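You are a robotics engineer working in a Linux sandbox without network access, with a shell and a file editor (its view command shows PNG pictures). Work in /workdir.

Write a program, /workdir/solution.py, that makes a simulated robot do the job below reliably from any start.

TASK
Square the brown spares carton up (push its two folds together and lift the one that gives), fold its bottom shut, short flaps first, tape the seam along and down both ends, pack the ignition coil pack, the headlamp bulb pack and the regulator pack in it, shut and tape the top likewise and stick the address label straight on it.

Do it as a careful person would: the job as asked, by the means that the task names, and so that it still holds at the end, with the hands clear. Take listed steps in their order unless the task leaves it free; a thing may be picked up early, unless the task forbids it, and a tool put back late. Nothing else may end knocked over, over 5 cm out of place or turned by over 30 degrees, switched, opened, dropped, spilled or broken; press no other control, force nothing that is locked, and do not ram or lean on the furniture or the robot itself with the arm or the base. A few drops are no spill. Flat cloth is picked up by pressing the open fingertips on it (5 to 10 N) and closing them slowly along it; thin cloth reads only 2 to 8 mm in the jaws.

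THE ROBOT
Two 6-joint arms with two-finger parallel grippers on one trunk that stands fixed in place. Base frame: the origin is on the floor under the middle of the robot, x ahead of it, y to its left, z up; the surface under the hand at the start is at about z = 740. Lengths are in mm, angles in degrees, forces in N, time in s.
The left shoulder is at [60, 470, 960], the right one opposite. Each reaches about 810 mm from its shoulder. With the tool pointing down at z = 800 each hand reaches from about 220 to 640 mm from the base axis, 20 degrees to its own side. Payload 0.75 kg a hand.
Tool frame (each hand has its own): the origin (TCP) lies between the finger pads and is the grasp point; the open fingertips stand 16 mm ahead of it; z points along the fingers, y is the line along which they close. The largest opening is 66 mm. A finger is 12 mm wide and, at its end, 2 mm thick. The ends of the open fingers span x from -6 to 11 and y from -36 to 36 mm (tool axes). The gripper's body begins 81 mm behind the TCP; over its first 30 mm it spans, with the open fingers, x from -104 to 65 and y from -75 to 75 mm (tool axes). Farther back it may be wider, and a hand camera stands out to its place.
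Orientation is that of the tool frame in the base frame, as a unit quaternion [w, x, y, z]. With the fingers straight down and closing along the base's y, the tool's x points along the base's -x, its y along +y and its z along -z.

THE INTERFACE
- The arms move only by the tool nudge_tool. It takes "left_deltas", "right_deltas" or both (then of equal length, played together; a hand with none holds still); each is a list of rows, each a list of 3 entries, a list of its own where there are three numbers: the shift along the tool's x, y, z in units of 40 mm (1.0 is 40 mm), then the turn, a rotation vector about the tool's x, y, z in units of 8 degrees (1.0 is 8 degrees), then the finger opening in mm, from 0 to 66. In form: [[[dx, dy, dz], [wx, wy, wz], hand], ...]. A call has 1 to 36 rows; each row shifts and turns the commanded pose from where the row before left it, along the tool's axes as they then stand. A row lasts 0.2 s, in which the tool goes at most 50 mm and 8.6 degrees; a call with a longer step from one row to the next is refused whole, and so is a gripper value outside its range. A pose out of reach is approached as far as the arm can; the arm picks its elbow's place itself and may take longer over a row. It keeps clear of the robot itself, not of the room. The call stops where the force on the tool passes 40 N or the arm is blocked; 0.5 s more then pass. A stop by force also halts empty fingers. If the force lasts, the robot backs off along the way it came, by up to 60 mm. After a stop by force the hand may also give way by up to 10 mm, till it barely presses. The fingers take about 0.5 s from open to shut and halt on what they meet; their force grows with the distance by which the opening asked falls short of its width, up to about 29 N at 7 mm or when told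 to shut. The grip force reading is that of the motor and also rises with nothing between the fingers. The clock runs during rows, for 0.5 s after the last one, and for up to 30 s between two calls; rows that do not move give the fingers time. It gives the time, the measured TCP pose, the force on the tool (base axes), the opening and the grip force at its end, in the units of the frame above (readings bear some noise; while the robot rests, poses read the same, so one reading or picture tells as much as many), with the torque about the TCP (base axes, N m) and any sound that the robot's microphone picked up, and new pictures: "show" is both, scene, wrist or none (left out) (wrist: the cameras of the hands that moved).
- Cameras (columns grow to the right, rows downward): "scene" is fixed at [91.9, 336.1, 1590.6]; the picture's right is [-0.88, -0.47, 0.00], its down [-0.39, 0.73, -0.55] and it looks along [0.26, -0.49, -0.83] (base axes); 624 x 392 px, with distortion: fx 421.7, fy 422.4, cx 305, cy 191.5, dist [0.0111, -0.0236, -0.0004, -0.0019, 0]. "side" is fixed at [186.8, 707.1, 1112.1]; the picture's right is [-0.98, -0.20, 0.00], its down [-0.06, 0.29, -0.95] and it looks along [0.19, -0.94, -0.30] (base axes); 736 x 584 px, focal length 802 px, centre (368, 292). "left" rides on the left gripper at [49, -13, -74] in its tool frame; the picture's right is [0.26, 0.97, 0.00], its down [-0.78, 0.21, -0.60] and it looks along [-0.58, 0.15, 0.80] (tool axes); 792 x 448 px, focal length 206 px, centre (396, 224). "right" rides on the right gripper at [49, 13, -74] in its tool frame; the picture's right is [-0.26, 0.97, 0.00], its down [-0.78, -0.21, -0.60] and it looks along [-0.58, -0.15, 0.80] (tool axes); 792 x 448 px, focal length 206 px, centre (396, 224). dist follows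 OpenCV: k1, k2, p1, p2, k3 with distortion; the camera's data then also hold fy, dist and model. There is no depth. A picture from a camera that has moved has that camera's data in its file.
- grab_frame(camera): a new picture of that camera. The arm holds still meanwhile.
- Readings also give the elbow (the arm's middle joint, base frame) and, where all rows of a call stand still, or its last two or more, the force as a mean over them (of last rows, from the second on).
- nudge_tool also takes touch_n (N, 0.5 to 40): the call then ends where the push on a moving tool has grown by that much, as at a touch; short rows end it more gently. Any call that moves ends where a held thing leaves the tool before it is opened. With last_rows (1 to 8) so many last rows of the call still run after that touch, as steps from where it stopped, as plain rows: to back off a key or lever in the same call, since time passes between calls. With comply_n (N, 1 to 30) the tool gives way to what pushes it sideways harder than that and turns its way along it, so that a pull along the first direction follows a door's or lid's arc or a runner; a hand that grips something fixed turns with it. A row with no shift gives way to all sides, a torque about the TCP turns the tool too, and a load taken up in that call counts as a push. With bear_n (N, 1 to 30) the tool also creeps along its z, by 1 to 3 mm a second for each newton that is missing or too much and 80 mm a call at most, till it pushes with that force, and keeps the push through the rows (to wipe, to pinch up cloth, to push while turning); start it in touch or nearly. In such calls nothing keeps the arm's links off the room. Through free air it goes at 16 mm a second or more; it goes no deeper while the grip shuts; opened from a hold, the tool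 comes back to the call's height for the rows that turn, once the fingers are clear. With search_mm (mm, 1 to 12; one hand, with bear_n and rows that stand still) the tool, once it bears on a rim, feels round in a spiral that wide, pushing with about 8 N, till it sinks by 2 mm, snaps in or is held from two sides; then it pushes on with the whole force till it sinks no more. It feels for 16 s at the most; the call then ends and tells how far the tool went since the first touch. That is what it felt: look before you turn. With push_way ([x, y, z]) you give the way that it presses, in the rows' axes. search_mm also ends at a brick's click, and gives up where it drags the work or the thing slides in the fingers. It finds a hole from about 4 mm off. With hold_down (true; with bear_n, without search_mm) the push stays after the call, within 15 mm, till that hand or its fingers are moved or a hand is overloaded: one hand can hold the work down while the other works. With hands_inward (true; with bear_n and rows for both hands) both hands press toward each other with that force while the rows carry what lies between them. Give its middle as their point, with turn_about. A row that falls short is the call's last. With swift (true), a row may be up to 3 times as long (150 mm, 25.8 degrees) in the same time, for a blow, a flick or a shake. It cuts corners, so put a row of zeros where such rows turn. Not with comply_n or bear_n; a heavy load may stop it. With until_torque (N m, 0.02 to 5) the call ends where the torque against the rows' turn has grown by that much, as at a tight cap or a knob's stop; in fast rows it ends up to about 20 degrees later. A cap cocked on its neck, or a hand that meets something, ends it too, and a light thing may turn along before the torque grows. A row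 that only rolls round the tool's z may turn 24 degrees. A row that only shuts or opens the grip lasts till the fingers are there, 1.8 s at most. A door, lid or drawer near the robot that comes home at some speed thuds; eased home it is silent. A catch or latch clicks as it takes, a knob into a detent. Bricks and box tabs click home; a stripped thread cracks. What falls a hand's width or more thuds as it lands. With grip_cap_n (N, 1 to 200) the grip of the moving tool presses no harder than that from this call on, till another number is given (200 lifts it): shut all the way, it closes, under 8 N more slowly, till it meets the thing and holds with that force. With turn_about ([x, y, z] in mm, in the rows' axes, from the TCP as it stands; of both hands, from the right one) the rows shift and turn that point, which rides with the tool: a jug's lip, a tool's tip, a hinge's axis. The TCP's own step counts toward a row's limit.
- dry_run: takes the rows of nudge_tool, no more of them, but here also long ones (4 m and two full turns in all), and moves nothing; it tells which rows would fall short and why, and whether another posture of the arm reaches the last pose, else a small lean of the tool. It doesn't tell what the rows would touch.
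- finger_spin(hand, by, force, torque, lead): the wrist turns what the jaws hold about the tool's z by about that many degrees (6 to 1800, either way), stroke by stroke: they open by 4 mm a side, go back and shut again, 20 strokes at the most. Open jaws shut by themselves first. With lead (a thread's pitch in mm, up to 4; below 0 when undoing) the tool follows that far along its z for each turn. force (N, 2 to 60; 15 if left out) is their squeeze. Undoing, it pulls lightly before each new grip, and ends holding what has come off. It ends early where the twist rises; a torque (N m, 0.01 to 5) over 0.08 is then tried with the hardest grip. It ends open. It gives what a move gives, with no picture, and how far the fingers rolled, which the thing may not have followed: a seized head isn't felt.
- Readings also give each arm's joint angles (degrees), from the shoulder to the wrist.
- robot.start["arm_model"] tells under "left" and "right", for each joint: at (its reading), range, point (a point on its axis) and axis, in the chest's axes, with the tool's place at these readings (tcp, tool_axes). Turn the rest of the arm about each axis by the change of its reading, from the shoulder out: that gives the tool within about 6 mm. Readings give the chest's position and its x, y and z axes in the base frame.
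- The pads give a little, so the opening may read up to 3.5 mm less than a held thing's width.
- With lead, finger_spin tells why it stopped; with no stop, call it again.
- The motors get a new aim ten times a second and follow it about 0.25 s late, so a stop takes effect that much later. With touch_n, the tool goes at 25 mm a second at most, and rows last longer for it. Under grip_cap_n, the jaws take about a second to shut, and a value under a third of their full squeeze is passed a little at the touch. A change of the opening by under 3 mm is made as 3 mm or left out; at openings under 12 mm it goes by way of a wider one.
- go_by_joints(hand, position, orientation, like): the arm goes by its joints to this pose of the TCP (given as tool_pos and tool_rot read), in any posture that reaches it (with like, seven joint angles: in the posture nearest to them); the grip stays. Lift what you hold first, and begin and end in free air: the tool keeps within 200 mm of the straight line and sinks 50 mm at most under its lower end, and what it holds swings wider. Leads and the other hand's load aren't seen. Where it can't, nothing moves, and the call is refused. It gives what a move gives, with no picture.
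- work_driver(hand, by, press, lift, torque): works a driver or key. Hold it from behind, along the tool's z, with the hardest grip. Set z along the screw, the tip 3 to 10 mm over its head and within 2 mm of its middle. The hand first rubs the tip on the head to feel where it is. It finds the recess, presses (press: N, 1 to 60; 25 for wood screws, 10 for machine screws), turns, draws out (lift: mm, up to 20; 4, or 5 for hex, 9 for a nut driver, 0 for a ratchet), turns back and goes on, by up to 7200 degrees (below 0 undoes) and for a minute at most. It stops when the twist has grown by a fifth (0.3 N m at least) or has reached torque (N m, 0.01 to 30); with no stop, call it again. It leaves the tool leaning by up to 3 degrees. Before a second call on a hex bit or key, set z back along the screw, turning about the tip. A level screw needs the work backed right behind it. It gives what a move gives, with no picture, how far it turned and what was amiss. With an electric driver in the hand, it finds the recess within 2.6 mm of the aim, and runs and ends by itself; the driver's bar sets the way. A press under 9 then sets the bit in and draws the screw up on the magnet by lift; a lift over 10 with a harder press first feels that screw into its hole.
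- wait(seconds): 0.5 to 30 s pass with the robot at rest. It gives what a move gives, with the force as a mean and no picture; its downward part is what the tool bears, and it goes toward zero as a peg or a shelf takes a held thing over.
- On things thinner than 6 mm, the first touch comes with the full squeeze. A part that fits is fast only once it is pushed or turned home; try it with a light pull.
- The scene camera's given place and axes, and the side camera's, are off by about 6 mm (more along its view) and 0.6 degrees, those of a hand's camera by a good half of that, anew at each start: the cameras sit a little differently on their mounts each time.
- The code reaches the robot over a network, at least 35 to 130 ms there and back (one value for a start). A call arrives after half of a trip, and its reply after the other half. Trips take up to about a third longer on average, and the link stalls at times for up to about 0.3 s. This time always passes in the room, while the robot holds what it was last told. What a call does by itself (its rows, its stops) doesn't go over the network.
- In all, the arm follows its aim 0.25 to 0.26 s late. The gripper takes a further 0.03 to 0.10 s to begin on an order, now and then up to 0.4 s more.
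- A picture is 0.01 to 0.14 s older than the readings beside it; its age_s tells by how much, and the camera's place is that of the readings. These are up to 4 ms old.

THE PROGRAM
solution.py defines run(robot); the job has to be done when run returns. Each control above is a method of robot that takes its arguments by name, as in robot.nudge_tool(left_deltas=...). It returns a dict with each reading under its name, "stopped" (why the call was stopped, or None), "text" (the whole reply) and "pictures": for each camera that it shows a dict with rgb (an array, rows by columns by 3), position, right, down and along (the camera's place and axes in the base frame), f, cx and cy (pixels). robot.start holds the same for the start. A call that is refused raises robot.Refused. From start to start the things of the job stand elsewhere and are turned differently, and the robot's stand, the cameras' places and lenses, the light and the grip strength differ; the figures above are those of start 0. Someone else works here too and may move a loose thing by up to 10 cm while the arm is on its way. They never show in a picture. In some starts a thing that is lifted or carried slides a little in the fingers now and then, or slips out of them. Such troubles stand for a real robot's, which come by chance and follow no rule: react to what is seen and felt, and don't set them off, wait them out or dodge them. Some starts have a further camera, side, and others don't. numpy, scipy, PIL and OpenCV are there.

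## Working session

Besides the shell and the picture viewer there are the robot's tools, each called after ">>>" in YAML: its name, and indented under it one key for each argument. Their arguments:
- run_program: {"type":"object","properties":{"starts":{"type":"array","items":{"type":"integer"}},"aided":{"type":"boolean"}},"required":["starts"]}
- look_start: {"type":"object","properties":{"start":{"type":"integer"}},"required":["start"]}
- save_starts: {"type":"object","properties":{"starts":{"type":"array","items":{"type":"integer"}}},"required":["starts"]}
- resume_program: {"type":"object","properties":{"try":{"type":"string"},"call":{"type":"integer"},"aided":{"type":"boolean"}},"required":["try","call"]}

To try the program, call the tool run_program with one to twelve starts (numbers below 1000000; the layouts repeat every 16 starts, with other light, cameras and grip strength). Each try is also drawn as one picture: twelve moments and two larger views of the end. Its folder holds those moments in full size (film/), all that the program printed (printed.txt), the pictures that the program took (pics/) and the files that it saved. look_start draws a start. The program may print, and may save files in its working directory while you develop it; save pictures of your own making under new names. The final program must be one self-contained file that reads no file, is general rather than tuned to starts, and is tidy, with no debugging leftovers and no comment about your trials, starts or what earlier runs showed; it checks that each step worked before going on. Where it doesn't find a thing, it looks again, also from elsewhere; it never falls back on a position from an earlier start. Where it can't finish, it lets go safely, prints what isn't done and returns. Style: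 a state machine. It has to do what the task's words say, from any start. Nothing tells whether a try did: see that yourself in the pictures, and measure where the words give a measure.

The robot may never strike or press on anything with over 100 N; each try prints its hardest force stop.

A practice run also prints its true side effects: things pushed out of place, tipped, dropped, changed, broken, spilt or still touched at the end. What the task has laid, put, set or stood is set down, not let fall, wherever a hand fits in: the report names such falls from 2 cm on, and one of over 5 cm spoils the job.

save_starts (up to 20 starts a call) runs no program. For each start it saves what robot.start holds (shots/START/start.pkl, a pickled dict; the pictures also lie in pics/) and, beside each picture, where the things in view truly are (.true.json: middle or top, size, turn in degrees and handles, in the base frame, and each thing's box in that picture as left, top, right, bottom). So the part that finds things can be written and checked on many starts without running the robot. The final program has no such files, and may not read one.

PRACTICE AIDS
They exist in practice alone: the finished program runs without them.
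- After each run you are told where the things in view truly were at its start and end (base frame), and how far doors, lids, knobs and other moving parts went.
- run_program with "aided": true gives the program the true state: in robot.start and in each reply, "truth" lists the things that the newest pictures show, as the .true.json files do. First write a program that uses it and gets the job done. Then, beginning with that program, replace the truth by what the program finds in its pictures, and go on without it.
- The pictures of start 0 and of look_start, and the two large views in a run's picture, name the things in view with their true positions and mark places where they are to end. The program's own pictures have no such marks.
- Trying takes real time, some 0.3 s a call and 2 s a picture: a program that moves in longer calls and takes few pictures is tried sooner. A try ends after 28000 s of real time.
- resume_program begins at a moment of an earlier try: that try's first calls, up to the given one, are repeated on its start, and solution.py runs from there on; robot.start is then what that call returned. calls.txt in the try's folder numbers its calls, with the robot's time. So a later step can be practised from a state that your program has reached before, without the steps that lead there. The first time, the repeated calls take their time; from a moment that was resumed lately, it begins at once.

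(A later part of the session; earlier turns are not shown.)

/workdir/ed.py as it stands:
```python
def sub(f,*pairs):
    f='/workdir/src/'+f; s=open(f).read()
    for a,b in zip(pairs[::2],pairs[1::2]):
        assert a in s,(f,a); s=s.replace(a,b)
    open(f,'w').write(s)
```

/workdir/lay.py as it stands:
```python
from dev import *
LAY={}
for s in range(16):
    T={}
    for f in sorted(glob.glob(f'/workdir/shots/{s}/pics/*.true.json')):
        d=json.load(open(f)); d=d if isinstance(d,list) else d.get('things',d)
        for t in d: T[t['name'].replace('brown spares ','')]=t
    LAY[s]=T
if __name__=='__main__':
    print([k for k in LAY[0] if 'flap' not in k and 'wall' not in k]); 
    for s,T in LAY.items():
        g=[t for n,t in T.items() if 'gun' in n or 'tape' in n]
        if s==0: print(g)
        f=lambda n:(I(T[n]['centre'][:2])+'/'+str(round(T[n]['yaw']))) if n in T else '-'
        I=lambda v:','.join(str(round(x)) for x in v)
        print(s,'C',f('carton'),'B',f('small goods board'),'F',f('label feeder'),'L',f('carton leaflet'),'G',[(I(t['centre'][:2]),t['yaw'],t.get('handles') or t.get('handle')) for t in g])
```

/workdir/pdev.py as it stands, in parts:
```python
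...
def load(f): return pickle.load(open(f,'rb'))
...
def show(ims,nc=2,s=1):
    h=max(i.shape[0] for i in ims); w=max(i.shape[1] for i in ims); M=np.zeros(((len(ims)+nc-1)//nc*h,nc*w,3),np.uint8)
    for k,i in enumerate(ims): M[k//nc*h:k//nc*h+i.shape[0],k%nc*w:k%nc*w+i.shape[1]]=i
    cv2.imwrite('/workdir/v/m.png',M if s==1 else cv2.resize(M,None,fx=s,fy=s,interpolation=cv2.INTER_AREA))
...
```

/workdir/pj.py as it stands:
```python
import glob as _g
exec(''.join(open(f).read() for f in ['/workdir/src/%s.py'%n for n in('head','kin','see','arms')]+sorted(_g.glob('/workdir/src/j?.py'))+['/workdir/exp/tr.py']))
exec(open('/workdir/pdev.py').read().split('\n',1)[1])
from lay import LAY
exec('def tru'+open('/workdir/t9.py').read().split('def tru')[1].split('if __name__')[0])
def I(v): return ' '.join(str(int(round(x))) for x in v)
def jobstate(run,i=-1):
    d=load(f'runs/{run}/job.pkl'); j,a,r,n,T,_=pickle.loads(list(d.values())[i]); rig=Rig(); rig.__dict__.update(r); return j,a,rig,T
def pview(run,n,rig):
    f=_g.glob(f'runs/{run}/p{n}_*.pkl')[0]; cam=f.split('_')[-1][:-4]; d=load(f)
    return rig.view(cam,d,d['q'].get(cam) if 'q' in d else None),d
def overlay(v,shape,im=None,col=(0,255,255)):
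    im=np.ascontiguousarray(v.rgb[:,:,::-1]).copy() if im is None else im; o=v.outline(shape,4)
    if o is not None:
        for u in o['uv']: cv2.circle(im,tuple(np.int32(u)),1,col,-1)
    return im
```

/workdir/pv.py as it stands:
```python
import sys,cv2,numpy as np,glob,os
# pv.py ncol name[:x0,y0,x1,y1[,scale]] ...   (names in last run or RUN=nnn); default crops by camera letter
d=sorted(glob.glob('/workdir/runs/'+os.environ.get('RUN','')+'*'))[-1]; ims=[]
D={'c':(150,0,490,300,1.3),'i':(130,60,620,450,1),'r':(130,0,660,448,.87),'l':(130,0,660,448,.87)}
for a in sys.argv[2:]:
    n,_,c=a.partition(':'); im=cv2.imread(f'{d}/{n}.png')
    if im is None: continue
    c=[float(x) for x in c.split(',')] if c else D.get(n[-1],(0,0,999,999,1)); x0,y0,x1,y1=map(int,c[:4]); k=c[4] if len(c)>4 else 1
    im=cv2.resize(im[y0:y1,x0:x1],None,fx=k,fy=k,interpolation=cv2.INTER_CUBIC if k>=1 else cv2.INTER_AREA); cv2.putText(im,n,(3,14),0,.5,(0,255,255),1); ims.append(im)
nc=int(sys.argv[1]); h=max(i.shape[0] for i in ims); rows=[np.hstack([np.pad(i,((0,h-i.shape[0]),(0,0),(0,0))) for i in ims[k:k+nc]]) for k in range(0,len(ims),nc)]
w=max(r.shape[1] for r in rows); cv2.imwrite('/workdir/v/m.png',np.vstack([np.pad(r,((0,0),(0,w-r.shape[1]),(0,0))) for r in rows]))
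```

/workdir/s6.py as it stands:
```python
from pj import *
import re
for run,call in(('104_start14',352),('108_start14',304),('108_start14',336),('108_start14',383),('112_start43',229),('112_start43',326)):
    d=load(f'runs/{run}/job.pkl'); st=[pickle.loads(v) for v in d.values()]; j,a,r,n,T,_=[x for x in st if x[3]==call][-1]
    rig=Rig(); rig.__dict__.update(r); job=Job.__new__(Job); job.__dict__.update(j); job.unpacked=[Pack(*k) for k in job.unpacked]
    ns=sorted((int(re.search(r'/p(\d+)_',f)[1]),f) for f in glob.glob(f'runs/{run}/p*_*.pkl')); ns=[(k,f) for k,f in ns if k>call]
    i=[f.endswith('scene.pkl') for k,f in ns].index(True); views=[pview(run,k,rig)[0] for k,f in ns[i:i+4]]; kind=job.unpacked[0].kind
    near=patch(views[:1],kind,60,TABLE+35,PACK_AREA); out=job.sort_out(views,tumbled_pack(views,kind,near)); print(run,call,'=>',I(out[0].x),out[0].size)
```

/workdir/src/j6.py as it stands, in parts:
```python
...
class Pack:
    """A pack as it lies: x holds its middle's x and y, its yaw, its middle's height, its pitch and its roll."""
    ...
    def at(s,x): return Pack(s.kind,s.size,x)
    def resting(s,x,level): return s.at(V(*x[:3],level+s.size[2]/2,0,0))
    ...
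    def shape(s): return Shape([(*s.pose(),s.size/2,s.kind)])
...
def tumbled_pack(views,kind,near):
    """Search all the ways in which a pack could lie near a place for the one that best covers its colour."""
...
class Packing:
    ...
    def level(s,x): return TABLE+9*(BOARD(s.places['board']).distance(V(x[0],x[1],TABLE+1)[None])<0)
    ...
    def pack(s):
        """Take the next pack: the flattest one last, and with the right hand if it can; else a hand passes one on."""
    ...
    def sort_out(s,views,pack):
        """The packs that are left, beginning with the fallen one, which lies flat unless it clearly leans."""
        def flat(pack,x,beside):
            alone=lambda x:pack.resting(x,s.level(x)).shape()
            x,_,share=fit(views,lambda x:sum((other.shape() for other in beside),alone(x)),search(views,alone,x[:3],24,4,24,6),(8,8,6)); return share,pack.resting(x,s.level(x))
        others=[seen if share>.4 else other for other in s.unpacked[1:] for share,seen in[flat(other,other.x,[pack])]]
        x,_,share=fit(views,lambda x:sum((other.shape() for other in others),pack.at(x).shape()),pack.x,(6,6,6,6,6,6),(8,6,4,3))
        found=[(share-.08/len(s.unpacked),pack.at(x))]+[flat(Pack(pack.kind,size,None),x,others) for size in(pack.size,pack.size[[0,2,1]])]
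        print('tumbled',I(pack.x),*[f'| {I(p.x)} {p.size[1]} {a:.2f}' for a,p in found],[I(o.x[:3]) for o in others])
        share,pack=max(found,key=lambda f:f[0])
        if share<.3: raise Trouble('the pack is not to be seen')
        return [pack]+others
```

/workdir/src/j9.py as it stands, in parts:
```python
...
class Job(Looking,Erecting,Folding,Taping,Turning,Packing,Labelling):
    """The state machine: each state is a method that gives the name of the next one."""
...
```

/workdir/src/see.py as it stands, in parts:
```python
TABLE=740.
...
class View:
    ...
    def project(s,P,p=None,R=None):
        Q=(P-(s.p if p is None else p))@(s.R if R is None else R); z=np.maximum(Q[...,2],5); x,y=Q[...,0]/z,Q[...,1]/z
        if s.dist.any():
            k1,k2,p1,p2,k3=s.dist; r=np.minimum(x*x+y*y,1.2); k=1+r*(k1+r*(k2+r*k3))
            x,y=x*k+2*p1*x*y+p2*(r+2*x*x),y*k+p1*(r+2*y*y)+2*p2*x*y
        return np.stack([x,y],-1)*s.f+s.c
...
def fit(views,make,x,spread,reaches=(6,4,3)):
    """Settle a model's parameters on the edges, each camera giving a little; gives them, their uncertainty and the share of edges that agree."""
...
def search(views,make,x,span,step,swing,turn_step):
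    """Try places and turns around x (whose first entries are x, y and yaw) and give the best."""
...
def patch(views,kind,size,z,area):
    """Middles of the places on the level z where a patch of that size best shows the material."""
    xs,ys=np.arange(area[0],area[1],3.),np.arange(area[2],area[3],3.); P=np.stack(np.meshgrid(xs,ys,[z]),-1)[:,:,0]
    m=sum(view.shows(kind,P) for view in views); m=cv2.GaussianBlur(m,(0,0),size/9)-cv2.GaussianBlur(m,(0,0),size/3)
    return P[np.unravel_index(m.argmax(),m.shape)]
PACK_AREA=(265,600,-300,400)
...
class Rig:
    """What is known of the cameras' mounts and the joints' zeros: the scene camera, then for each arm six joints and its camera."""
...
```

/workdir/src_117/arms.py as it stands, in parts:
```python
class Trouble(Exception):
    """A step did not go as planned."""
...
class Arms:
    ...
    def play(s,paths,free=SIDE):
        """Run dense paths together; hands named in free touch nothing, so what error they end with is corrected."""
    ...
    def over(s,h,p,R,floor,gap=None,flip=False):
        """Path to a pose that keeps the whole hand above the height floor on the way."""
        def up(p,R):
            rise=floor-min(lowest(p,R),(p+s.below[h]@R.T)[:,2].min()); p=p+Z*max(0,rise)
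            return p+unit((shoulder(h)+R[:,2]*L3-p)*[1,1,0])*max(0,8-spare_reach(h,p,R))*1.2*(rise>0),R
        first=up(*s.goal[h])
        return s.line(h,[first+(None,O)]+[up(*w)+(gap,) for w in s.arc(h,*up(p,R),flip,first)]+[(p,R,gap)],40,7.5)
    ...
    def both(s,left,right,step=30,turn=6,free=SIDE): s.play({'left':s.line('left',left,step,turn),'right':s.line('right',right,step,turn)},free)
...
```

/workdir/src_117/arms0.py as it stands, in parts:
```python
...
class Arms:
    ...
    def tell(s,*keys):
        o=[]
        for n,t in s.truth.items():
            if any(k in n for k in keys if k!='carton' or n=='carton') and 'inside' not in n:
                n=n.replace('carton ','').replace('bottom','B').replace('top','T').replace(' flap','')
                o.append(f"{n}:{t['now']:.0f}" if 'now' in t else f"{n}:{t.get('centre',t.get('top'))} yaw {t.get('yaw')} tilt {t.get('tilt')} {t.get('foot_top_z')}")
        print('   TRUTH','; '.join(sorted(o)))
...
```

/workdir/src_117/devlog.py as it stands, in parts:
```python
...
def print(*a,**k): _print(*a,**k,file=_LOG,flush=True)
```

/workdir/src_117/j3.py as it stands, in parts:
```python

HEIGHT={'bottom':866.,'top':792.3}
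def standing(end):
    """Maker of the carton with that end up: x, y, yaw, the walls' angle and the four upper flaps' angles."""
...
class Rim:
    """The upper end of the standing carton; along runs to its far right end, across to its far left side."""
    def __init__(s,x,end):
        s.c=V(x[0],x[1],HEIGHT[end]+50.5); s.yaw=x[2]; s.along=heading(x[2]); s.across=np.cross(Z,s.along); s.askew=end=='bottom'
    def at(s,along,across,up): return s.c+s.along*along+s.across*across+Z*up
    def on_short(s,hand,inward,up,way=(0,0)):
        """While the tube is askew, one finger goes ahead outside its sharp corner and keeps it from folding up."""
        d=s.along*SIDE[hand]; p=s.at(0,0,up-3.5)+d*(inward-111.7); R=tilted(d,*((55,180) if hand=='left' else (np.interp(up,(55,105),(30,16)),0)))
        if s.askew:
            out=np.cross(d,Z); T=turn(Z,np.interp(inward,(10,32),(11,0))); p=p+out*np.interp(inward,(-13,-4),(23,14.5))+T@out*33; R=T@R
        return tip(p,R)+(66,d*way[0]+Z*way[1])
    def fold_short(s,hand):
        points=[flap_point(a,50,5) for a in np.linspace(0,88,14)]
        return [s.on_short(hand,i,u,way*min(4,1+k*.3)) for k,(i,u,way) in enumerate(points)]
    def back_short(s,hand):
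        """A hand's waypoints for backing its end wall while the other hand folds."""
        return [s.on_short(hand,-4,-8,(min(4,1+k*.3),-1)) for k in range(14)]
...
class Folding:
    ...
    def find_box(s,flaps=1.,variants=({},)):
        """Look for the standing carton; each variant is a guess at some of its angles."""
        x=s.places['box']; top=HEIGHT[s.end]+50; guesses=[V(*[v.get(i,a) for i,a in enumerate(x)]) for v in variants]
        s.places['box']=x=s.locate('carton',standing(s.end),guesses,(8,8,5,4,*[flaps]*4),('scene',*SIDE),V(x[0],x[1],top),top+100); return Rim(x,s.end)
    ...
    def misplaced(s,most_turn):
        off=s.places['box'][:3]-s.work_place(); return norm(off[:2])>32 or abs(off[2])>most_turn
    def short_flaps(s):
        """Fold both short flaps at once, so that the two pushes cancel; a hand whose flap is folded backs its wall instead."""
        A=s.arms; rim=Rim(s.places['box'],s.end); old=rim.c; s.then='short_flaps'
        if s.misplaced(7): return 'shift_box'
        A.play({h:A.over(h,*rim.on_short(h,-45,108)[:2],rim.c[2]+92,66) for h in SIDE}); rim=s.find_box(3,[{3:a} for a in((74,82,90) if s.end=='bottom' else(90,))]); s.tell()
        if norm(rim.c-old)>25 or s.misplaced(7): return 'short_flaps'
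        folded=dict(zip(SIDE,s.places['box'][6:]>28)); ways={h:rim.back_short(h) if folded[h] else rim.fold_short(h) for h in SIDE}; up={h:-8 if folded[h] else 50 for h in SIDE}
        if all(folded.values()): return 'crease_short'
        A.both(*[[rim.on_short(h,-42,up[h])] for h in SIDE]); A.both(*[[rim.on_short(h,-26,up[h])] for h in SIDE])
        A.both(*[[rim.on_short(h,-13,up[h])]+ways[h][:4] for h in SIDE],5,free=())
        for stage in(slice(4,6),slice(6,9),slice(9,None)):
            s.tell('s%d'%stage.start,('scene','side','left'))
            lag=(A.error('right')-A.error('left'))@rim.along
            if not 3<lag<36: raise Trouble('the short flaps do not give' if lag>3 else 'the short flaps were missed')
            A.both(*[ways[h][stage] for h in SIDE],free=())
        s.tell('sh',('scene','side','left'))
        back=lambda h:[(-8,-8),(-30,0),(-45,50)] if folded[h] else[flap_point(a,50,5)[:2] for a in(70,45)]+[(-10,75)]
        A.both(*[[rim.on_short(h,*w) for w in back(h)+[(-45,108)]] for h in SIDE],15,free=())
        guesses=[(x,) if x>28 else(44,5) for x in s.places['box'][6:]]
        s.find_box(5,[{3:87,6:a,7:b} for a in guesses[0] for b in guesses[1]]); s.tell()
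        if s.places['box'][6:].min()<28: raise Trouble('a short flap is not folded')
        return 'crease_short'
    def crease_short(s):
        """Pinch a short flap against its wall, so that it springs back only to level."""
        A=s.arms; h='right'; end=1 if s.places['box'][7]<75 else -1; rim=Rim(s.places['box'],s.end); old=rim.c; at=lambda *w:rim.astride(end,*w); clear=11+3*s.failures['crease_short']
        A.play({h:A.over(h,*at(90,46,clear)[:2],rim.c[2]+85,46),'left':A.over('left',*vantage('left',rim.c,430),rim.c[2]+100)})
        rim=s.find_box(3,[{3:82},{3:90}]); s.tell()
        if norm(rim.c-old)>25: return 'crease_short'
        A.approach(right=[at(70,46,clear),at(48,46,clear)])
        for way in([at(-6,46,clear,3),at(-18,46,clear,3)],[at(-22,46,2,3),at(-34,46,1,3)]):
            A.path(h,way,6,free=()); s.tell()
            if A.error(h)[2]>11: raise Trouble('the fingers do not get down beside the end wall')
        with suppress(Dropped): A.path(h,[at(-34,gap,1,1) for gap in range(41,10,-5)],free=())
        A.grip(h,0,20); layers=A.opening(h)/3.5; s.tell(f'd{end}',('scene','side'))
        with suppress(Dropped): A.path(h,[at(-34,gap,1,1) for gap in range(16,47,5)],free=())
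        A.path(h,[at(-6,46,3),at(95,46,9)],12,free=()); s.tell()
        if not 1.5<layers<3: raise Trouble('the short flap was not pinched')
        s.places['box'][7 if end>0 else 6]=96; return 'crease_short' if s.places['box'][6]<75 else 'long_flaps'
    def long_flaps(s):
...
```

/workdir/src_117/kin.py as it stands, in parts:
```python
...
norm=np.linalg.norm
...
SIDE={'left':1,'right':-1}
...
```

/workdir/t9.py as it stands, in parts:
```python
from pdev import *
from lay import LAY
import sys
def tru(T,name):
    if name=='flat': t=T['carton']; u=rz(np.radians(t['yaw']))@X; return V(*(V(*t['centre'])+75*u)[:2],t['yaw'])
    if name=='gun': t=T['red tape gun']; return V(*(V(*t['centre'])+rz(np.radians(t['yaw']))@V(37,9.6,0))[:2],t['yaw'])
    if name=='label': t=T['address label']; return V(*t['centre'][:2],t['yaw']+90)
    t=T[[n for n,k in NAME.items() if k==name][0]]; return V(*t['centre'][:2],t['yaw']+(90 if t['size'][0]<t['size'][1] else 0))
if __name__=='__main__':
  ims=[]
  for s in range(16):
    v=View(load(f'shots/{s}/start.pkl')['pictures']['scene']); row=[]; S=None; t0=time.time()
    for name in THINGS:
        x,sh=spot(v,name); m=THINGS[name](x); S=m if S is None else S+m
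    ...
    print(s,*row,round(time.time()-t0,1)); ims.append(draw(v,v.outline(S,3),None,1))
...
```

```bash
cd /workdir && python3 - <<'E'
from ed import sub
sub('j6.py',"""            alone=lambda x:pack.resting(x,s.level(x)).shape()
            x,_,share=fit(views,lambda x:sum((other.shape() for other in beside),alone(x)),search(views,alone,x[:3],24,4,24,6),(8,8,6)); return share,pack.resting(x,s.level(x))""",
"""            alone=lambda x:pack.resting(x,s.level(x)).shape(); make=lambda x:sum((other.shape() for other in beside),alone(x))
            x,_,share=max((fit(views,make,y,(8,8,6)) for y in(x[:3],search(views,alone,x[:3],24,4,24,6),search(views,make,x[:3],0,4,30,6))),key=lambda f:f[2])
            return share,pack.resting(x,s.level(x))""")
E
python3 s6.py; cat src/j5.py
```

```text
tumbled 380 250 0 772 1 5 | 380 250 0 772 -1 -1 45.0 0.81 | 380 249 0 770 0 0 45.0 0.83 | 379 251 0 772 0 0 42.0 0.75 ['336 140 -90', '426 140 -90']
104_start14 352 => 380 249 0 770 0 0 [125.  45.  42.]
tumbled 368 201 5 772 -3 9 | 367 204 5 772 -1 -2 45.0 0.76 | 368 203 5 770 0 0 45.0 0.76 | 366 204 5 772 0 0 42.0 0.66 ['330 128 -89', '425 139 -88']
108_start14 304 => 367 204 5 772 -1 -2 [125.  45.  42.]
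tumbled 373 165 48 813 5 6 | 372 163 53 811 4 1 42.0 0.76 | 371 167 56 772 0 0 42.0 0.41 | 398 136 56 770 0 0 45.0 0.40 ['327 124 -85', '423 139 -90']
108_start14 336 => 372 163 53 811 4 1 [125.  42.  45.]
tumbled 411 13 -7 762 0 0 | 410 13 -6 763 -1 -2 45.0 0.78 | 410 13 -7 761 0 0 45.0 0.80 | 410 14 -6 762 0 0 42.0 0.71 ['326 123 -87', '426 140 -90']
108_start14 383 => 410 13 -7 761 0 0 [125.  45.  42.]
tumbled 359 204 6 772 -2 3 | 358 205 6 772 -1 -4 42.0 0.77 | 358 205 5 772 0 0 42.0 0.70 | 359 203 5 770 0 0 45.0 0.81 ['292 117 87', '382 112 -93']
112_start43 229 => 359 203 5 770 0 0 [125.  45.  42.]
tumbled 343 90 60 773 1 34 | 345 89 60 770 1 27 36.0 0.59 | 342 90 61 774 0 0 36.0 0.53 | 348 87 62 767 0 0 50.0 0.82 []
112_start43 326 => 348 87 62 767 0 0 [80. 50. 36.]

def pad(x,z,roll=0,push=0,off=0,lift=0):
    """The right hand with its fingertips flat on a long wall, where they hold; the carton is rolled that far end over end."""
    d=heading(x[2]+90); up=turn(d,-roll)@Z; t=np.radians(10*np.cos(np.radians(roll))); R=frame(d*np.cos(t)-up*np.sin(t),up)
    return tip(V(x[0],x[1],z)-d*(80+off)-R[:,0]*2,R)+(66,d*push+Z*lift)
def pivot(x,z,push=0,off=0):
    """The shut left hand on the opposite wall, which turns on its fingertips."""
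    d=heading(x[2]-90); return tip(V(x[0],x[1],z+10)-d*(82.5+off),tilted(d,45))+(0,d*push)
def on_side(hand,x,push=0,off=0,up=0):
    """Waypoint of a hand high on its long wall of the taped carton: the left one shut, the right one open."""
    rim=Rim(x,'bottom'); d=-rim.across*SIDE[hand]; R=tilted(heading(x[2]/2.5-60),42) if hand=='left' else tilted(d,35)
    return tip(rim.at(-72-10*SIDE[hand],0,up-24)-d*(83.5+off),R)+(0 if hand=='left' else 66,d*push)
GRIP_HIGH,GRIP_LOW=845,813.5
class Turning:
    """Turning the carton onto its taped bottom."""
    def turning_place(s):
        """Where the carton is clear of the board and the level right hand is clear of the gun."""
        gun=THINGS['gun'](s.places['gun']); board=BOARD(s.places['board'])
        def room(x): return min(22,clearance(gun,[pad(x,z,roll,0,off) for z,roll in((GRIP_HIGH,0),(GRIP_LOW,180)) for off in(0,15,30)]),board.distance(footprint(x))-5)
        return max((V(380,y,0) for y in sorted(range(-220,-60,10),key=lambda y:abs(y+180))),key=room)
    def swing(s):
        """Take the carton between both hands and slide it round until each of them faces a long wall squarely."""
        A=s.arms; x=s.places['box']; old=x[:2]; goal=np.r_[s.turning_place()+Z*3,x[3:]]
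        A.play({h:A.over(h,*on_side(h,x,0,15,100)[:2],960,66) for h in SIDE}); s.find_box(1); x=s.places['box']; s.tell()
        if norm(x[:2]-old)>25: return 'swing'
        A.both(*[[on_side(h,x,0,15,65)] for h in SIDE]); A.both(*[[on_side(h,x,0,15,35),on_side(h,x,0,15)] for h in SIDE],15)
        A.both(*[[on_side(h,x),on_side(h,x,5)] for h in SIDE],4,free=()); s.tell('w0',('scene','side'))
        A.both(*[[on_side(h,x+(goal-x)*k,5) for k in np.linspace(0,1,16)] for h in SIDE],free=()); s.tell('w',('scene','side'))
        A.both(*[[on_side(h,goal),on_side(h,goal,0,15),on_side(h,goal,0,15,75)] for h in SIDE],12,free=()); x[:3]=s.turning_place(); return 'flip'
    def flip(s):
        """Press both long walls, lift the carton, roll it by half a turn and set it down."""
        A=s.arms; x=s.places['box']; goal=s.turning_place(); both=lambda z,roll,*w:(pivot(x,z,*w[:2]),pad(x,z,roll,*w))
        A.play({h:A.over(h,*w[:2],floor,66) for h,w,floor in zip(SIDE,both(975,0,0,30),(945,880))}); s.find_box(1); x=s.places['box']; s.tell('f0',('scene','side'))
        if norm(x[:2]-goal[:2])>25 or abs(x[2])>15: return 'swing'
        roll=[both(np.interp(k,(0,.25,.75,1),(GRIP_HIGH,920,920,GRIP_LOW+12)),np.interp(k,(.15,.85),(0,180)),9,0,.9) for k in np.linspace(0,1,36)]
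        away=[both(GRIP_LOW-3,180,0,2),both(GRIP_LOW+5,180,0,25),both(975,180,0,50)]
        if slack('right',[w[1] for w in roll+away])<1: return 'swing'
        A.both(*zip(both(890,0,0,25),both(GRIP_HIGH,0,0,10)),20)
        A.both(*zip(both(GRIP_HIGH,0),both(GRIP_HIGH,0,9)),4,free=()); s.tell('f1',('scene','side'))
        A.both(*zip(*roll),30,8,free=()); s.tell('f2',('scene','side'))
        A.both(*zip(both(GRIP_LOW-3,180,9,0,-2)),2,free=()); s.tell('f3',('scene','side'))
        A.both(*zip(*away),15,free=())
        s.end='top'; s.places['box']=V(*x[:3],90,0,0,0,0); s.then='pack'; return 'shift_box'
```

```bash
cd /workdir && cat > s7.py <<'E'
from pj import *
import re
ims=[]
for run,call in(('108_start14',304),('108_start14',383)):
    d=load(f'runs/{run}/job.pkl'); st=[pickle.loads(v) for v in d.values()]; j,a,r,n,T,_=[x for x in st if x[3]==call][-1]
    rig=Rig(); rig.__dict__.update(r); job=Job.__new__(Job); job.__dict__.update(j); job.unpacked=[Pack(*k) for k in job.unpacked]
    ns=sorted((int(re.search(r'/p(\d+)_',f)[1]),f) for f in glob.glob(f'runs/{run}/p*_*.pkl')); ns=[(k,f) for k,f in ns if k>call]
    i=[f.endswith('scene.pkl') for k,f in ns].index(True); vd=[pview(run,k,rig) for k,f in ns[i:i+4]]; views=[v for v,d in vd]; kind=job.unpacked[0].kind
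    print([I(p.x) for p in job.unpacked],[(I(t['centre']),round(t['yaw'])) for t in vd[0][1]['truth'] if 'bulb' in t['name']])
    near=patch(views[:1],kind,60,TABLE+35,PACK_AREA); out=job.sort_out(views,tumbled_pack(views,kind,near)); S=out[0].shape()+out[1].shape()+out[2].shape()
    for v in views:
        im=overlay(v,S,col=(255,0,255)); u=v.project(out[1].x[[0,1,3]]).astype(int); k=45 if v.name=='scene' else 100
        a,b=max(0,u[0]-k),max(0,u[1]-k); ims+=[cv2.resize(np.ascontiguousarray(im[b:b+2*k,a:a+2*k]),(300,300),interpolation=cv2.INTER_CUBIC)]
show(ims,4)
E
python3 s7.py | grep -v tumbled
```

```text
['380 248 180 770 0 0', '334 142 -90 772 0 0', '424 141 -90 767 0 0'] [('332 127 771', -87)]
['339 28 0 762 0 0', '334 142 -90 772 0 0', '423 139 -90 767 0 0'] [('327 122 771', -87)]
```

View /workdir/v/m.png

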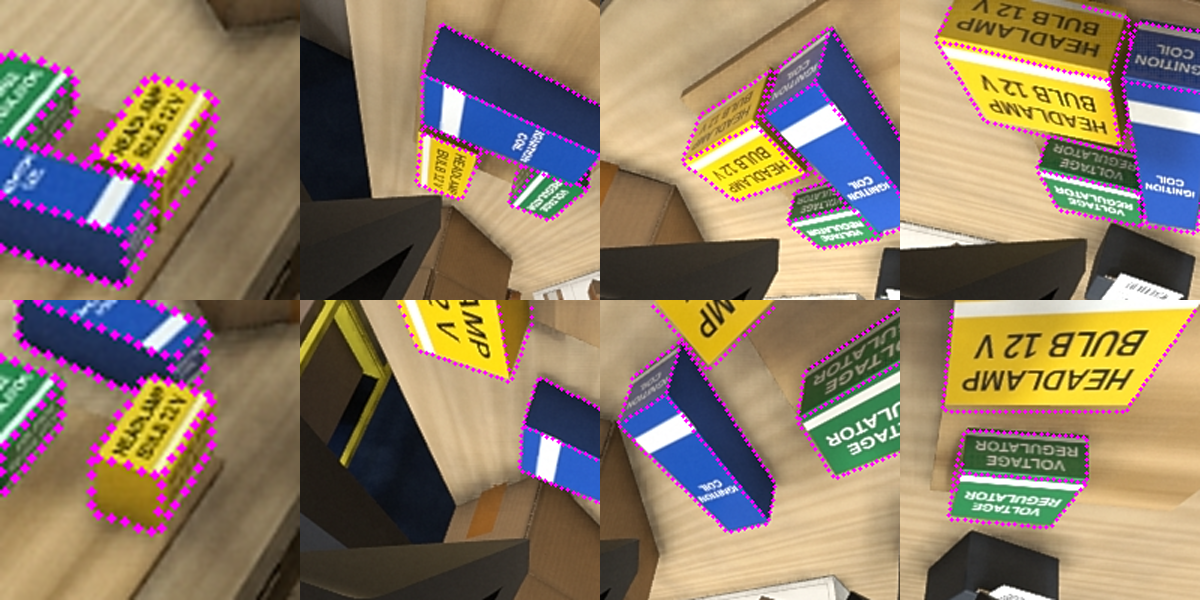

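```bash
cd /workdir && python3 - <<'E'
from ed import sub
sub('j6.py',"""        found=[(share-.08/len(s.unpacked),pack.at(x))]+[flat(Pack(pack.kind,size,None),x,others) for size in(pack.size,pack.size[[0,2,1]])]
""","""        found=[flat(Pack(pack.kind,size,None),x,others) for size in(pack.size,pack.size[[0,2,1]])]
        if np.abs(pack.resting(x,s.level(x)).x-x).max()>4: found.append((share-.08/len(s.unpacked),pack.at(x)))
""")
sub('j3.py',"s.askew=end=='bottom'\n","s.askew=end=='bottom' and x[6:].max()<CREASED\n",
"HEIGHT={'bottom':866.,'top':792.3}\n","HEIGHT={'bottom':866.,'top':792.3}; FOLDED,CREASED=28,72\n")
t=open('src/j3.py').read(); a=t.index("    def short_flaps(s):"); b=t.index("        A.both(*[[rim.on_short(h,-42,up[h])]")
t=t[:a]+'''    def next_fold(s):
        angles=s.places['box'][6:]
        return 'crease_short' if ((angles>FOLDED)&(angles<CREASED)).any() else 'short_flaps' if angles.min()<CREASED else 'long_flaps'
    def find_short_flaps(s,walls,angles):
        """Look for the carton, trying these angles for its walls and for each short flap that is not yet creased."""
        left,right=[(a,) if a>CREASED else angles for a in s.places['box'][6:]]
        return s.find_box(2+len(angles),[{3:wall,6:a,7:b} for wall in walls for a in left for b in right])
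    def short_flaps(s):
        """Fold both short flaps at once, so that the two pushes cancel; a hand whose flap is done backs its wall instead."""
        A=s.arms; rim=Rim(s.places['box'],s.end); old=rim.c; s.then='short_flaps'; again=s.failures['short_flaps']
        if s.misplaced(7): return 'shift_box'
        A.play({h:A.over(h,*rim.on_short(h,-45,108)[:2],rim.c[2]+92,66) for h in SIDE})
        rim=s.find_short_flaps((74,82,90) if rim.askew else(90,),(5,25,44) if again else(0,)); s.tell()
        if norm(rim.c-old)>25 or s.misplaced(7) or s.next_fold()!='short_flaps': return s.next_fold()
        folded=dict(zip(SIDE,s.places['box'][6:]>CREASED)); ways={h:rim.back_short(h) if folded[h] else rim.fold_short(h) for h in SIDE}; up={h:-8 if folded[h] else 50 for h in SIDE}
'''+t[b:]
open('src/j3.py','w').write(t)
sub('j3.py',"            if not 3<lag<36: raise Trouble('the short flaps do not give' if lag>3 else 'the short flaps were missed')\n",
"            if lag>36: raise Trouble('the short flaps do not give')\n            if lag<3 and not again: raise Trouble('the short flaps were missed')\n",
"""        guesses=[(x,) if x>28 else(44,5) for x in s.places['box'][6:]]
        s.find_box(5,[{3:87,6:a,7:b} for a in guesses[0] for b in guesses[1]]); s.tell()
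        if s.places['box'][6:].min()<28: raise Trouble('a short flap is not folded')
""","""        s.find_short_flaps((87,),(44,8)); s.tell()
        if s.places['box'][6:].min()<FOLDED: raise Trouble('a short flap is not folded')
""","end=1 if s.places['box'][7]<75 else -1;","end=1 if FOLDED<s.places['box'][7]<CREASED else -1;",
"return 'crease_short' if s.places['box'][6]<75 else 'long_flaps'","return s.next_fold()")
E
grep -E "^==|: " runs/116_start37/log.txt | cut -c1-120 | head -20; cat mk.sh lg.sh
```

```text
== short_flaps call 100 t=240 real=0
short_flaps: a short flap is not folded
== recover call 120 t=262 real=51
== spread call 131 t=275 real=54
== short_flaps call 164 t=311 real=97
== shift_box call 164 t=311 real=97
== place_box call 174 t=319 real=108
== short_flaps call 178 t=325 real=116
short_flaps: a short flap is not folded
== recover call 198 t=347 real=151
== spread call 209 t=353 real=154
== short_flaps call 242 t=389 real=199
short_flaps: the short flaps were missed
== recover call 251 t=403 real=219
== spread call 260 t=408 real=224
== short_flaps call 293 t=443 real=268
short_flaps: the short flaps were missed
== finish call 302 t=457 real=288
Not done: folding the bottom, taping the bottom, packing, folding the top, taping the top, sticking the label on straigh
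== end call 314 t=469 real=298
#!/bin/bash
# mk.sh "until states" "patch code"
cd /workdir; cat src/{head,devlog,kin,see,arms}.py src/j?.py exp/tr.py src/dev.py > solution.py
printf 'UNTIL="%s".split()\nPATCH="""%s"""\n' "$1" "$2" >> solution.py; python3 -m py_compile solution.py
#!/bin/bash
# lg.sh [grep pattern] : log of the last run
d=$(ls -d /workdir/runs/[0-9]* | tail -1); echo $d; grep -E "${1:-.}" $d/log.txt | cut -c1-${2:-170}
```

```bash
cd /workdir && grep -E "^== (crease|short|swing|long)" runs/112_start40/log.txt | head -4; ./mk.sh "" "AIDED=True; UNTIL=['take_gun'] if JOB.state!='swing' else ['shift_box']"
```

```text
== short_flaps call 48 t=115 real=160
== crease_short call 59 t=136 real=189
== crease_short call 71 t=164 real=229
== short_flaps call 92 t=197 real=274
```

>>> resume_program:
  try: "116_start37"
  call: 120
  aided: true

```text
start 37: the program ran to its end; ended at 449 s after 164 calls; force stops 0; side effects: none; picture: runs/119_start37/film.png
truly, at the start (base frame, mm): brown spares carton middle [457.0, -121.0, 742.0], turned -85.0 degrees; ignition coil pack middle [398.0, 261.0, 770.0], turned -96.0 degrees; brown spares carton inside top [413.0, -125.0, 818.0], turned -85.0 degrees; headlamp bulb pack middle [342.0, 158.0, 771.0], turned -96.0 degrees; regulator pack middle [431.0, 149.0, 767.0], turned -96.0 degrees; address label middle [582.0, 211.0, 815.0], turned -98.0 degrees; small goods board middle [391.0, 193.0, 744.0], turned -96.0 degrees; brown spares carton left bottom flap middle [369.0, -94.0, 748.0], turned to 0.0 degrees (shut 90.0, open 0.0); brown spares carton front bottom flap middle [369.0, -129.0, 742.0], turned to 0.0 degrees (shut 90.0, open 0.0); brown spares carton left wall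 middle [454.0, -86.0, 748.0], turned to 2.0 degrees (shut 90.0, open 0.0); brown spares carton back bottom flap middle [382.0, -279.0, 751.0], turned to 0.0 degrees (shut 90.0, open 0.0); label feeder middle [608.0, 207.0, 777.0], turned -98.0 degrees; brown spares carton back wall middle [471.0, -271.0, 751.0], turned to 178.0 degrees (shut 90.0, open 0.0); brown spares carton left top flap middle [539.0, -79.0, 748.0], turned to 0.0 degrees (shut 90.0, open 0.0); brown spares carton front top flap middle [546.0, -113.0, 742.0], turned to 0.0 degrees (shut 90.0, open 0.0); brown spares carton back top flap middle [559.0, -262.0, 751.0], turned to 0.0 degrees (shut 90.0, open 0.0)
truly, at the end (base frame, mm): brown spares carton middle [309.0, -235.0, 866.0], turned -44.0 degrees; ignition coil pack middle [398.0, 261.0, 770.0], turned -96.0 degrees; brown spares carton inside top [362.0, -180.0, 911.0], turned -44.0 degrees; headlamp bulb pack middle [342.0, 158.0, 771.0], turned -96.0 degrees; regulator pack middle [431.0, 149.0, 767.0], turned -96.0 degrees; address label middle [582.0, 211.0, 815.0], turned -98.0 degrees; brown spares carton front bottom flap middle [328.0, -215.0, 944.0], turned to 45.3 degrees (shut 90.0, open 0.0); brown spares carton back bottom flap middle [401.0, -149.0, 944.0], turned to 46.3 degrees (shut 90.0, open 0.0); brown spares carton left bottom flap middle [310.0, -132.0, 912.0], turned to 92.4 degrees (shut 90.0, open 0.0); brown spares carton back wall middle [420.0, -129.0, 866.0], turned to 92.6 degrees (shut 90.0, open 0.0); brown spares carton right bottom flap middle [419.0, -232.0, 910.0], turned to 95.1 degrees (shut 90.0, open 0.0); brown spares carton left wall middle [284.0, -104.0, 866.0], turned to 87.4 degrees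 (shut 90.0, open 0.0); brown spares carton right wall middle [446.0, -259.0, 866.0], turned to 87.4 degrees (shut 90.0, open 0.0); brown spares carton back top flap middle [420.0, -129.0, 778.0], turned to 1.5 degrees (shut 90.0, open 0.0); brown spares carton front top flap middle [309.0, -235.0, 778.0], turned to 0.2 degrees (shut 90.0, open 0.0); brown spares carton left top flap middle [284.0, -104.0, 782.0], turned to 0.0 degrees (shut 90.0, open 0.0)
truly, parts that move: brown spares carton left bottom flap turns from 90 (shut) to 0 (open) degrees: 0 at the start, 0 to 172 on the way, 92.4 at the end; brown spares carton front bottom flap turns from 90 (shut) to 0 (open) degrees: 0 at the start, -4.1 to 90.4 on the way, 45.3 at the end; brown spares carton left wall turns from 90 (shut) to 0 (open) degrees: 2 at the start, 2 to 96 on the way, 87.4 at the end; brown spares carton back bottom flap turns from 90 (shut) to 0 (open) degrees: 0 at the start, -2.5 to 90.4 on the way, 46.3 at the end; brown spares carton back wall turns from 90 (shut) to 0 (open) degrees: 178 at the start, 84 to 178 on the way, 92.6 at the end; brown spares carton left top flap turns from 90 (shut) to 0 (open) degrees: 0 at the start, 0 to 0 on the way, 0 at the end; brown spares carton front top flap turns from 90 (shut) to 0 (open) degrees: 0 at the start, 0 to 1.2 on the way, 0.2 at the end; brown spares carton back top flap turns from 90 (shut) to 0 (open) degrees: 0 at the start, 0 to 1.5 on the way, 1.5 at the end
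```

```bash
cd /workdir && ./lg.sh "." 130 | sed -n '/short_flaps call/,$p' | head -60
```

```text
== short_flaps call 156 t=305 real=52
== shift_box call 156 t=305 real=52
   found 161 [394.5, -209.4, -35.8, 85.2, -1.1, -0.6, 4.3, 38.8] [0.9 0.9] 0.54
   T f4 c 395 -207 866 l -35/-0 hz -1.00 th 86 B -1/-1/3/37 T 0/-/0/0 | l e 0 0 -1 f 0 1 0 g66 r e 1 -1 -2 f -1 0 1 g50
   T  c 394 -208 867 l -35/0 hz -1.00 th 86 B 0/-1/3/37 T 0/-/0/0 | l e -1 1 -1 f 0 1 0 g66 r e -1 -2 -2 f 0 0 3 g3
== place_box call 166 t=313 real=63
== short_flaps call 170 t=319 real=71
   found 174 [366.6, -185.0, -45.6, 84.6, 2.3, -1.5, 8.9, 42.1] [0.8 0.8] 0.63
   T  c 366 -183 866 l -45/-0 hz -1.00 th 84 B 0/-1/3/37 T 0/-/0/0 | l e -6 -2 0 f 1 -1 0 g66 r e 0 1 -3 f -1 -1 2 g66
== crease_short call 171 t=325 real=105
   found 179 [366.8, -182.5, -44.9, 83.6, 3.5, -1.0, 7.7, 40.9] [1.  0.9] 0.53
   T  c 366 -183 866 l -45/0 hz -1.00 th 84 B 0/-1/3/37 T 0/1/-/0 | l e 0 2 -2 f 0 0 0 g66 r e 0 0 -3 f -1 -1 2 g46
   T  c 368 -178 866 l -48/0 hz -1.00 th 88 B 0/-2/3/119 T 0/1/-/0 | l e 0 2 -2 f 0 0 0 g66 r e 1 0 2 f 0 1 -4 g46
   T  c 368 -178 866 l -48/0 hz -1.00 th 88 B 0/-2/3/130 T 0/1/-/0 | l e 0 2 -1 f 0 0 0 g66 r e 0 1 -1 f 1 0 -3 g46
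  STOP 187 stopped in row 8 (right hand): the held thing left the tool; the commanded pose is now the measured one
   T d1 c 360 -187 866 l -41/0 hz -1.00 th 87 B 0/-2/3/172 T 0/1/-/0 | l e 0 3 -1 f 0 0 0 g66 r e 0 0 0 f 0 0 -2 g7
   T  c 359 -189 866 l -41/0 hz -1.00 th 87 B 0/-1/3/120 T 0/1/-/0 | l e 0 3 -1 f 0 -1 0 g66 r e -1 0 1 f 1 1 -1 g46
== short_flaps call 192 t=363 real=133
   found 197 [358.0, -190.8, -42.0, 87.4, 3.0, 1.4, 5.9, 117.1] [0.8 0.8] 0.53
   T  c 359 -188 866 l -41/-0 hz -1.00 th 87 B 0/-1/3/120 T -/1/0/0 | l e 0 -4 -5 f -1 2 1 g66 r e -2 0 0 f 0 0 0 g66
   T s4 c 357 -184 867 l -39/-0 hz -1.00 th 87 B 0/-1/17/109 T 0/-/0/0 | l e -9 -3 0 f 4 -3 -1 g66 r e 0 -3 -2 f -2 2 1 g66
   T s6 c 357 -184 866 l -39/0 hz -1.00 th 87 B 0/-1/31/109 T 0/-/0/0 | l e -9 -5 0 f 5 -3 -1 g66 r e 0 -3 -1 f -2 3 -1 g66
   T s9 c 357 -184 866 l -39/-0 hz -1.00 th 87 B 0/-1/57/106 T 0/-/0/0 | l e -9 -5 -1 f 5 -3 -2 g66 r e 1 -3 0 f -3 3 -1 g66
   T sh c 354 -181 869 l -39/2 hz -1.00 th 87 B 0/-1/94/95 T 0/-/0/0 | l e 3 -2 2 f 0 -1 -4 g66 r e -1 3 1 f -2 2 -2 g66
   found 220 [357.4, -183.6, -39.4, 88.4, 1.3, 0.5, 48.0, 102.1] [0.8 0.8] 0.51
   T  c 357 -182 866 l -39/0 hz -1.00 th 87 B 0/-1/48/95 T 0/-/0/0 | l e -1 -1 -3 f 1 -2 1 g66 r e -1 -1 -1 f 1 1 1 g66
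== crease_short call 217 t=382 real=173
   found 225 [356.3, -183.6, -39.0, 87.9, 1.6, -2.2, 49.5, 103.1] [0.9 0.9] 0.55
   T  c 357 -182 866 l -39/-0 hz -1.00 th 87 B 0/-1/48/95 T 0/1/0/- | l e -3 0 2 f 1 -1 -1 g66 r e -2 -1 -4 f -1 0 2 g46
   T  c 357 -182 866 l -39/-0 hz -1.00 th 87 B 0/-1/117/95 T 0/1/0/- | l e -3 1 4 f 1 -2 -2 g66 r e 2 0 2 f 0 2 -6 g46
   T  c 357 -182 866 l -39/-0 hz -1.00 th 87 B 0/-1/130/95 T 0/1/0/- | l e -3 1 4 f 1 -2 -2 g66 r e 1 -1 -1 f 0 1 -2 g46
   T d-1 c 360 -182 867 l -37/-0 hz -1.00 th 87 B 0/-1/172/95 T 1/1/0/- | l e -3 1 5 f 1 -2 -2 g66 r e 1 -3 -1 f -1 2 -1 g7
   T  c 357 -180 866 l -37/-0 hz -1.00 th 87 B 0/-1/95/95 T 1/1/0/- | l e -3 1 5 f 2 -3 -3 g66 r e 0 -1 -1 f 1 3 0 g46
== long_flaps call 238 t=408 real=199
   found 243 [358.7, -184.6, -37.3, 86.6, 2.0, -1.9, 94.0, 102.5] [0.9 0.9] 0.66
   T  c 357 -180 866 l -37/-0 hz -1.00 th 87 B 0/-1/95/95 T 1/1/0/- | l e 3 1 1 f 0 -1 -1 g66 r e -2 1 3 f 1 1 -2 g66
== shift_box call 240 t=410 real=204
   found 248 [360.3, -179.1, -37.4, 89.2, -2.6, -0.6, 90.6, 100.3] [0.9 0.9] 0.51
   T f4 c 357 -180 866 l -37/-0 hz -1.00 th 87 B 0/-1/95/95 T 1/-/0/0 | l e 0 2 -3 f 0 0 1 g66 r e 0 0 1 f 2 1 -2 g50
   T  c 359 -177 866 l -37/0 hz -1.00 th 87 B 0/-1/95/95 T 1/-/0/0 | l e -1 2 -3 f 0 -1 0 g66 r e -2 0 -3 f 0 -1 4 g3
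== place_box call 253 t=423 real=219
== long_flaps call 257 t=429 real=227
   found 261 [365.9, -185.7, -44.4, 86.6, 2.3, -1.8, 91.8, 99.9] [0.9 0.9] 0.68
   T  c 365 -181 866 l -44/-0 hz -1.00 th 87 B 0/-1/94/95 T 1/1/0/- | l e 1 -2 -1 f -1 2 0 g66 r e 1 -1 0 f -1 0 0 g66
   T lo c 364 -182 866 l -44/-0 hz -1.00 th 87 B 18/17/94/95 T 1/1/0/- | l e -2 0 0 f -3 -8 -3 g65 r e -1 0 -3 f -1 -3 5 g66
   T lo c 364 -182 866 l -44/-0 hz -1.00 th 87 B 28/26/94/95 T 1/1/0/- | l e 1 2 1 f -2 -9 -4 g65 r e -1 -1 -4 f 0 -1 3 g66
   T lo c 364 -182 866 l -44/-0 hz -1.00 th 87 B 39/41/94/95 T 1/1/0/- | l e -1 1 0 f -2 -6 -7 g65 r e -1 -1 -3 f 0 -1 1 g66
   T lo c 364 -182 866 l -44/-0 hz -1.00 th 87 B 58/69/94/95 T 0/1/0/0 | l e -2 1 -4 f -1 -4 -5 g65 r e -1 -1 -3 f -1 -1 -1 g66
   T lo c 365 -182 866 l -44/-0 hz -1.00 th 87 B 90/90/92/95 T 0/1/0/- | l e -2 0 1 f 1 -1 -7 g66 r e -3 -3 -3 f 2 1 -6 g66
   found 283 [365.1, -181.6, -44.3, 88.1, 46.9, 45.1, 88.7, 95.1] [1.  1.1] 0.7
   T  c 365 -182 866 l -44/-0 hz -1.00 th 87 B 45/46/92/95 T 0/2/0/- | l e 3 0 -8 f -2 2 3 g66 r e 0 -3 -2 f 0 2 0 g66
== take_gun call 280 t=446 real=260
== end call 284 t=446 real=260
```

>>> resume_program:
  try: "112_start33"
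  call: 162
  aided: true

```text
start 33: the program ran to its end; ended at 399 s after 31 calls; force stops 0; side effects: none; picture: runs/120_start33/film.png
truly, at the start (base frame, mm): brown spares carton middle [440.0, -146.0, 742.0], turned -103.0 degrees; ignition coil pack middle [372.0, 278.0, 770.0], turned -84.0 degrees; brown spares carton inside top [397.0, -136.0, 818.0], turned -103.0 degrees; headlamp bulb pack middle [339.0, 166.0, 771.0], turned -84.0 degrees; regulator pack middle [429.0, 176.0, 767.0], turned -84.0 degrees; address label middle [545.0, 183.0, 815.0], turned -94.0 degrees; brown spares carton left bottom flap middle [365.0, -93.0, 748.0], turned to 0.0 degrees (shut 90.0, open 0.0); brown spares carton left wall middle [448.0, -112.0, 748.0], turned to 2.0 degrees (shut 90.0, open 0.0); brown spares carton front bottom flap middle [354.0, -127.0, 742.0], turned to 0.0 degrees (shut 90.0, open 0.0); brown spares carton left top flap middle [531.0, -131.0, 748.0], turned to 0.0 degrees (shut 90.0, open 0.0); brown spares carton front top flap middle [527.0, -166.0, 742.0], turned to 0.0 degrees (shut 90.0, open 0.0); brown spares carton back bottom flap middle [321.0, -273.0, 751.0], turned to 0.0 degrees (shut 90.0, open 0.0); brown spares carton back wall middle [407.0, -293.0, 751.0], turned to 178.0 degrees (shut 90.0, open 0.0); small goods board middle [379.0, 211.0, 744.0], turned -84.0 degrees; brown spares carton right bottom flap middle [317.0, -308.0, 744.0], turned to -0.0 degrees (shut 90.0, open 0.0); brown spares carton back top flap middle [494.0, -312.0, 751.0], turned to 0.0 degrees (shut 90.0, open 0.0)
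truly, at the end (base frame, mm): brown spares carton middle [375.0, -255.0, 792.0], turned -177.0 degrees; ignition coil pack middle [372.0, 278.0, 770.0], turned -84.0 degrees; headlamp bulb pack middle [339.0, 166.0, 771.0], turned -84.0 degrees; regulator pack middle [429.0, 176.0, 767.0], turned -84.0 degrees; address label middle [545.0, 183.0, 815.0], turned -94.0 degrees; brown spares carton front top flap middle [375.0, -255.0, 881.0], turned to 0.8 degrees (shut 90.0, open 0.0); brown spares carton back top flap middle [359.0, -103.0, 881.0], turned to 0.5 degrees (shut 90.0, open 0.0); brown spares carton right top flap middle [256.0, -186.0, 877.0], turned to 0.0 degrees (shut 90.0, open 0.0); brown spares carton left top flap middle [479.0, -172.0, 877.0], turned to -0.0 degrees (shut 90.0, open 0.0); brown spares carton back wall middle [359.0, -102.0, 792.0], turned to 92.6 degrees (shut 90.0, open 0.0); brown spares carton front bottom flap middle [373.0, -217.0, 742.0], turned to 90.6 degrees (shut 90.0, open 0.0); brown spares carton right wall middle [256.0, -185.0, 792.0], turned to 87.4 degrees (shut 90.0, open 0.0); brown spares carton left wall middle [479.0, -172.0, 792.0], turned to 87.4 degrees (shut 90.0, open 0.0); brown spares carton back bottom flap middle [362.0, -140.0, 742.0], turned to 90.6 degrees (shut 90.0, open 0.0); brown spares carton left bottom flap middle [442.0, -176.0, 753.0], turned to 101.9 degrees (shut 90.0, open 0.0); brown spares carton right bottom flap middle [293.0, -182.0, 753.0], turned to 101.9 degrees (shut 90.0, open 0.0)
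truly, parts that move: brown spares carton left bottom flap turns from 90 (shut) to 0 (open) degrees: 0 at the start, 0 to 172 on the way, 101.9 at the end; brown spares carton left wall turns from 90 (shut) to 0 (open) degrees: 2 at the start, 2 to 135 on the way, 87.4 at the end; brown spares carton front bottom flap turns from 90 (shut) to 0 (open) degrees: 0 at the start, -0.1 to 90.7 on the way, 90.6 at the end; brown spares carton left top flap turns from 90 (shut) to 0 (open) degrees: 0 at the start, 0 to 0 on the way, -0 at the end; brown spares carton front top flap turns from 90 (shut) to 0 (open) degrees: 0 at the start, -0.2 to 2.5 on the way, 0.8 at the end; brown spares carton back bottom flap turns from 90 (shut) to 0 (open) degrees: 0 at the start, -8.5 to 90.7 on the way, 90.6 at the end; brown spares carton back wall turns from 90 (shut) to 0 (open) degrees: 178 at the start, 45 to 178 on the way, 92.6 at the end; brown spares carton right bottom flap turns from 90 (shut) to 0 (open) degrees: -0 at the start, -0 to 172 on the way, 101.9 at the end
```

```bash
cd /workdir && ./lg.sh "." 150 | head -30; python3 pv.py 2 w0c wc 2>&1 | tail -1
```

```text
/workdir/runs/120_start33
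resumed (np.float64(0.20000000000004547), '/workdir/runs/112_start33/job.pkl')
== swing call 162 t=352 real=0
   found 166 [362.4, -185.9, -44.7, 87.5, 91.0, 89.9, 90.1, 90.0] [0.8 0.8] 0.5
   T  c 355 -186 866 l -45/-0 hz -1.00 th 87 B 91/91/103/103 T 2/0/0/- | l e 2 1 -2 f 0 -1 0 g66 r e -2 -1 0 f 0 1 -1 g66
   T w0 c 355 -187 866 l -44/-0 hz -1.00 th 87 B 91/91/103/103 T 1/0/0/- | l e 0 -1 -2 f -5 -1 3 g0 r e 1 3 1 f 2 1 3 g66
   T w c 370 -182 866 l 3/-0 hz -1.00 th 87 B 91/91/103/103 T 1/0/0/- | l e 1 -1 1 f -2 -2 0 g0 r e -1 1 1 f 0 4 -1 g66
== flip call 176 t=371 real=27
   found 180 [375.5, -178.5, 3.5, 87.2, 90.9, 90.7, 90.1, 90.0] [1.  0.8] 0.61
   T f0 c 370 -182 866 l 3/-0 hz -1.00 th 87 B 91/91/103/103 T 1/0/0/- | l e 2 1 -1 f 0 0 0 g66 r e -2 2 -1 f 0 -1 -1 g66
   T f1 c 372 -179 867 l 3/0 hz -1.00 th 87 B 91/91/103/103 T 1/0/0/- | l e 2 0 -1 f 0 -9 0 g0 r e 1 0 0 f -2 8 1 g66
   T f2 c 370 -180 805 l -177/-0 hz 1.00 th 87 B 91/91/103/102 T 1/0/0/0 | l e 3 0 0 f -2 -5 1 g0 r e 3 0 2 f -2 8 0 g66
   T f3 c 369 -179 792 l -177/0 hz 1.00 th 87 B 91/91/103/102 T 1/0/0/0 | l e 2 0 1 f 0 -7 -1 g0 r e 3 0 2 f -1 8 -3 g66
== shift_box call 193 t=399 real=67
== end call 193 t=399 real=67
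```

View /workdir/v/m.png

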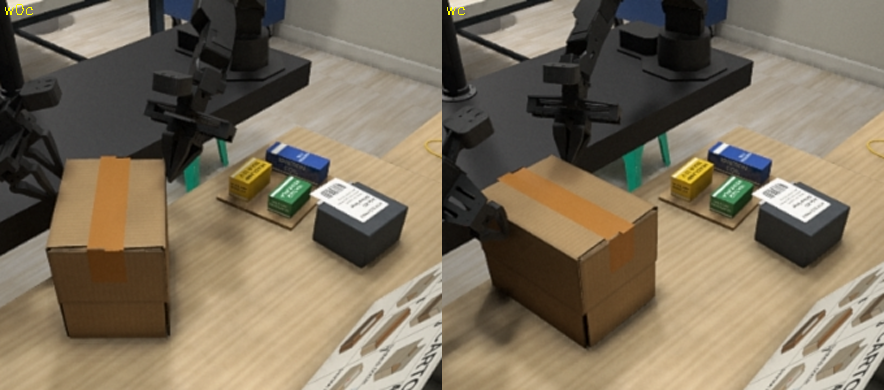

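```bash
cd /workdir; ./mk.sh "" "AIDED=True; UNTIL=['long_flaps'] if JOB.state!='recover' else ['spread']"
```

```text
(no output)
```

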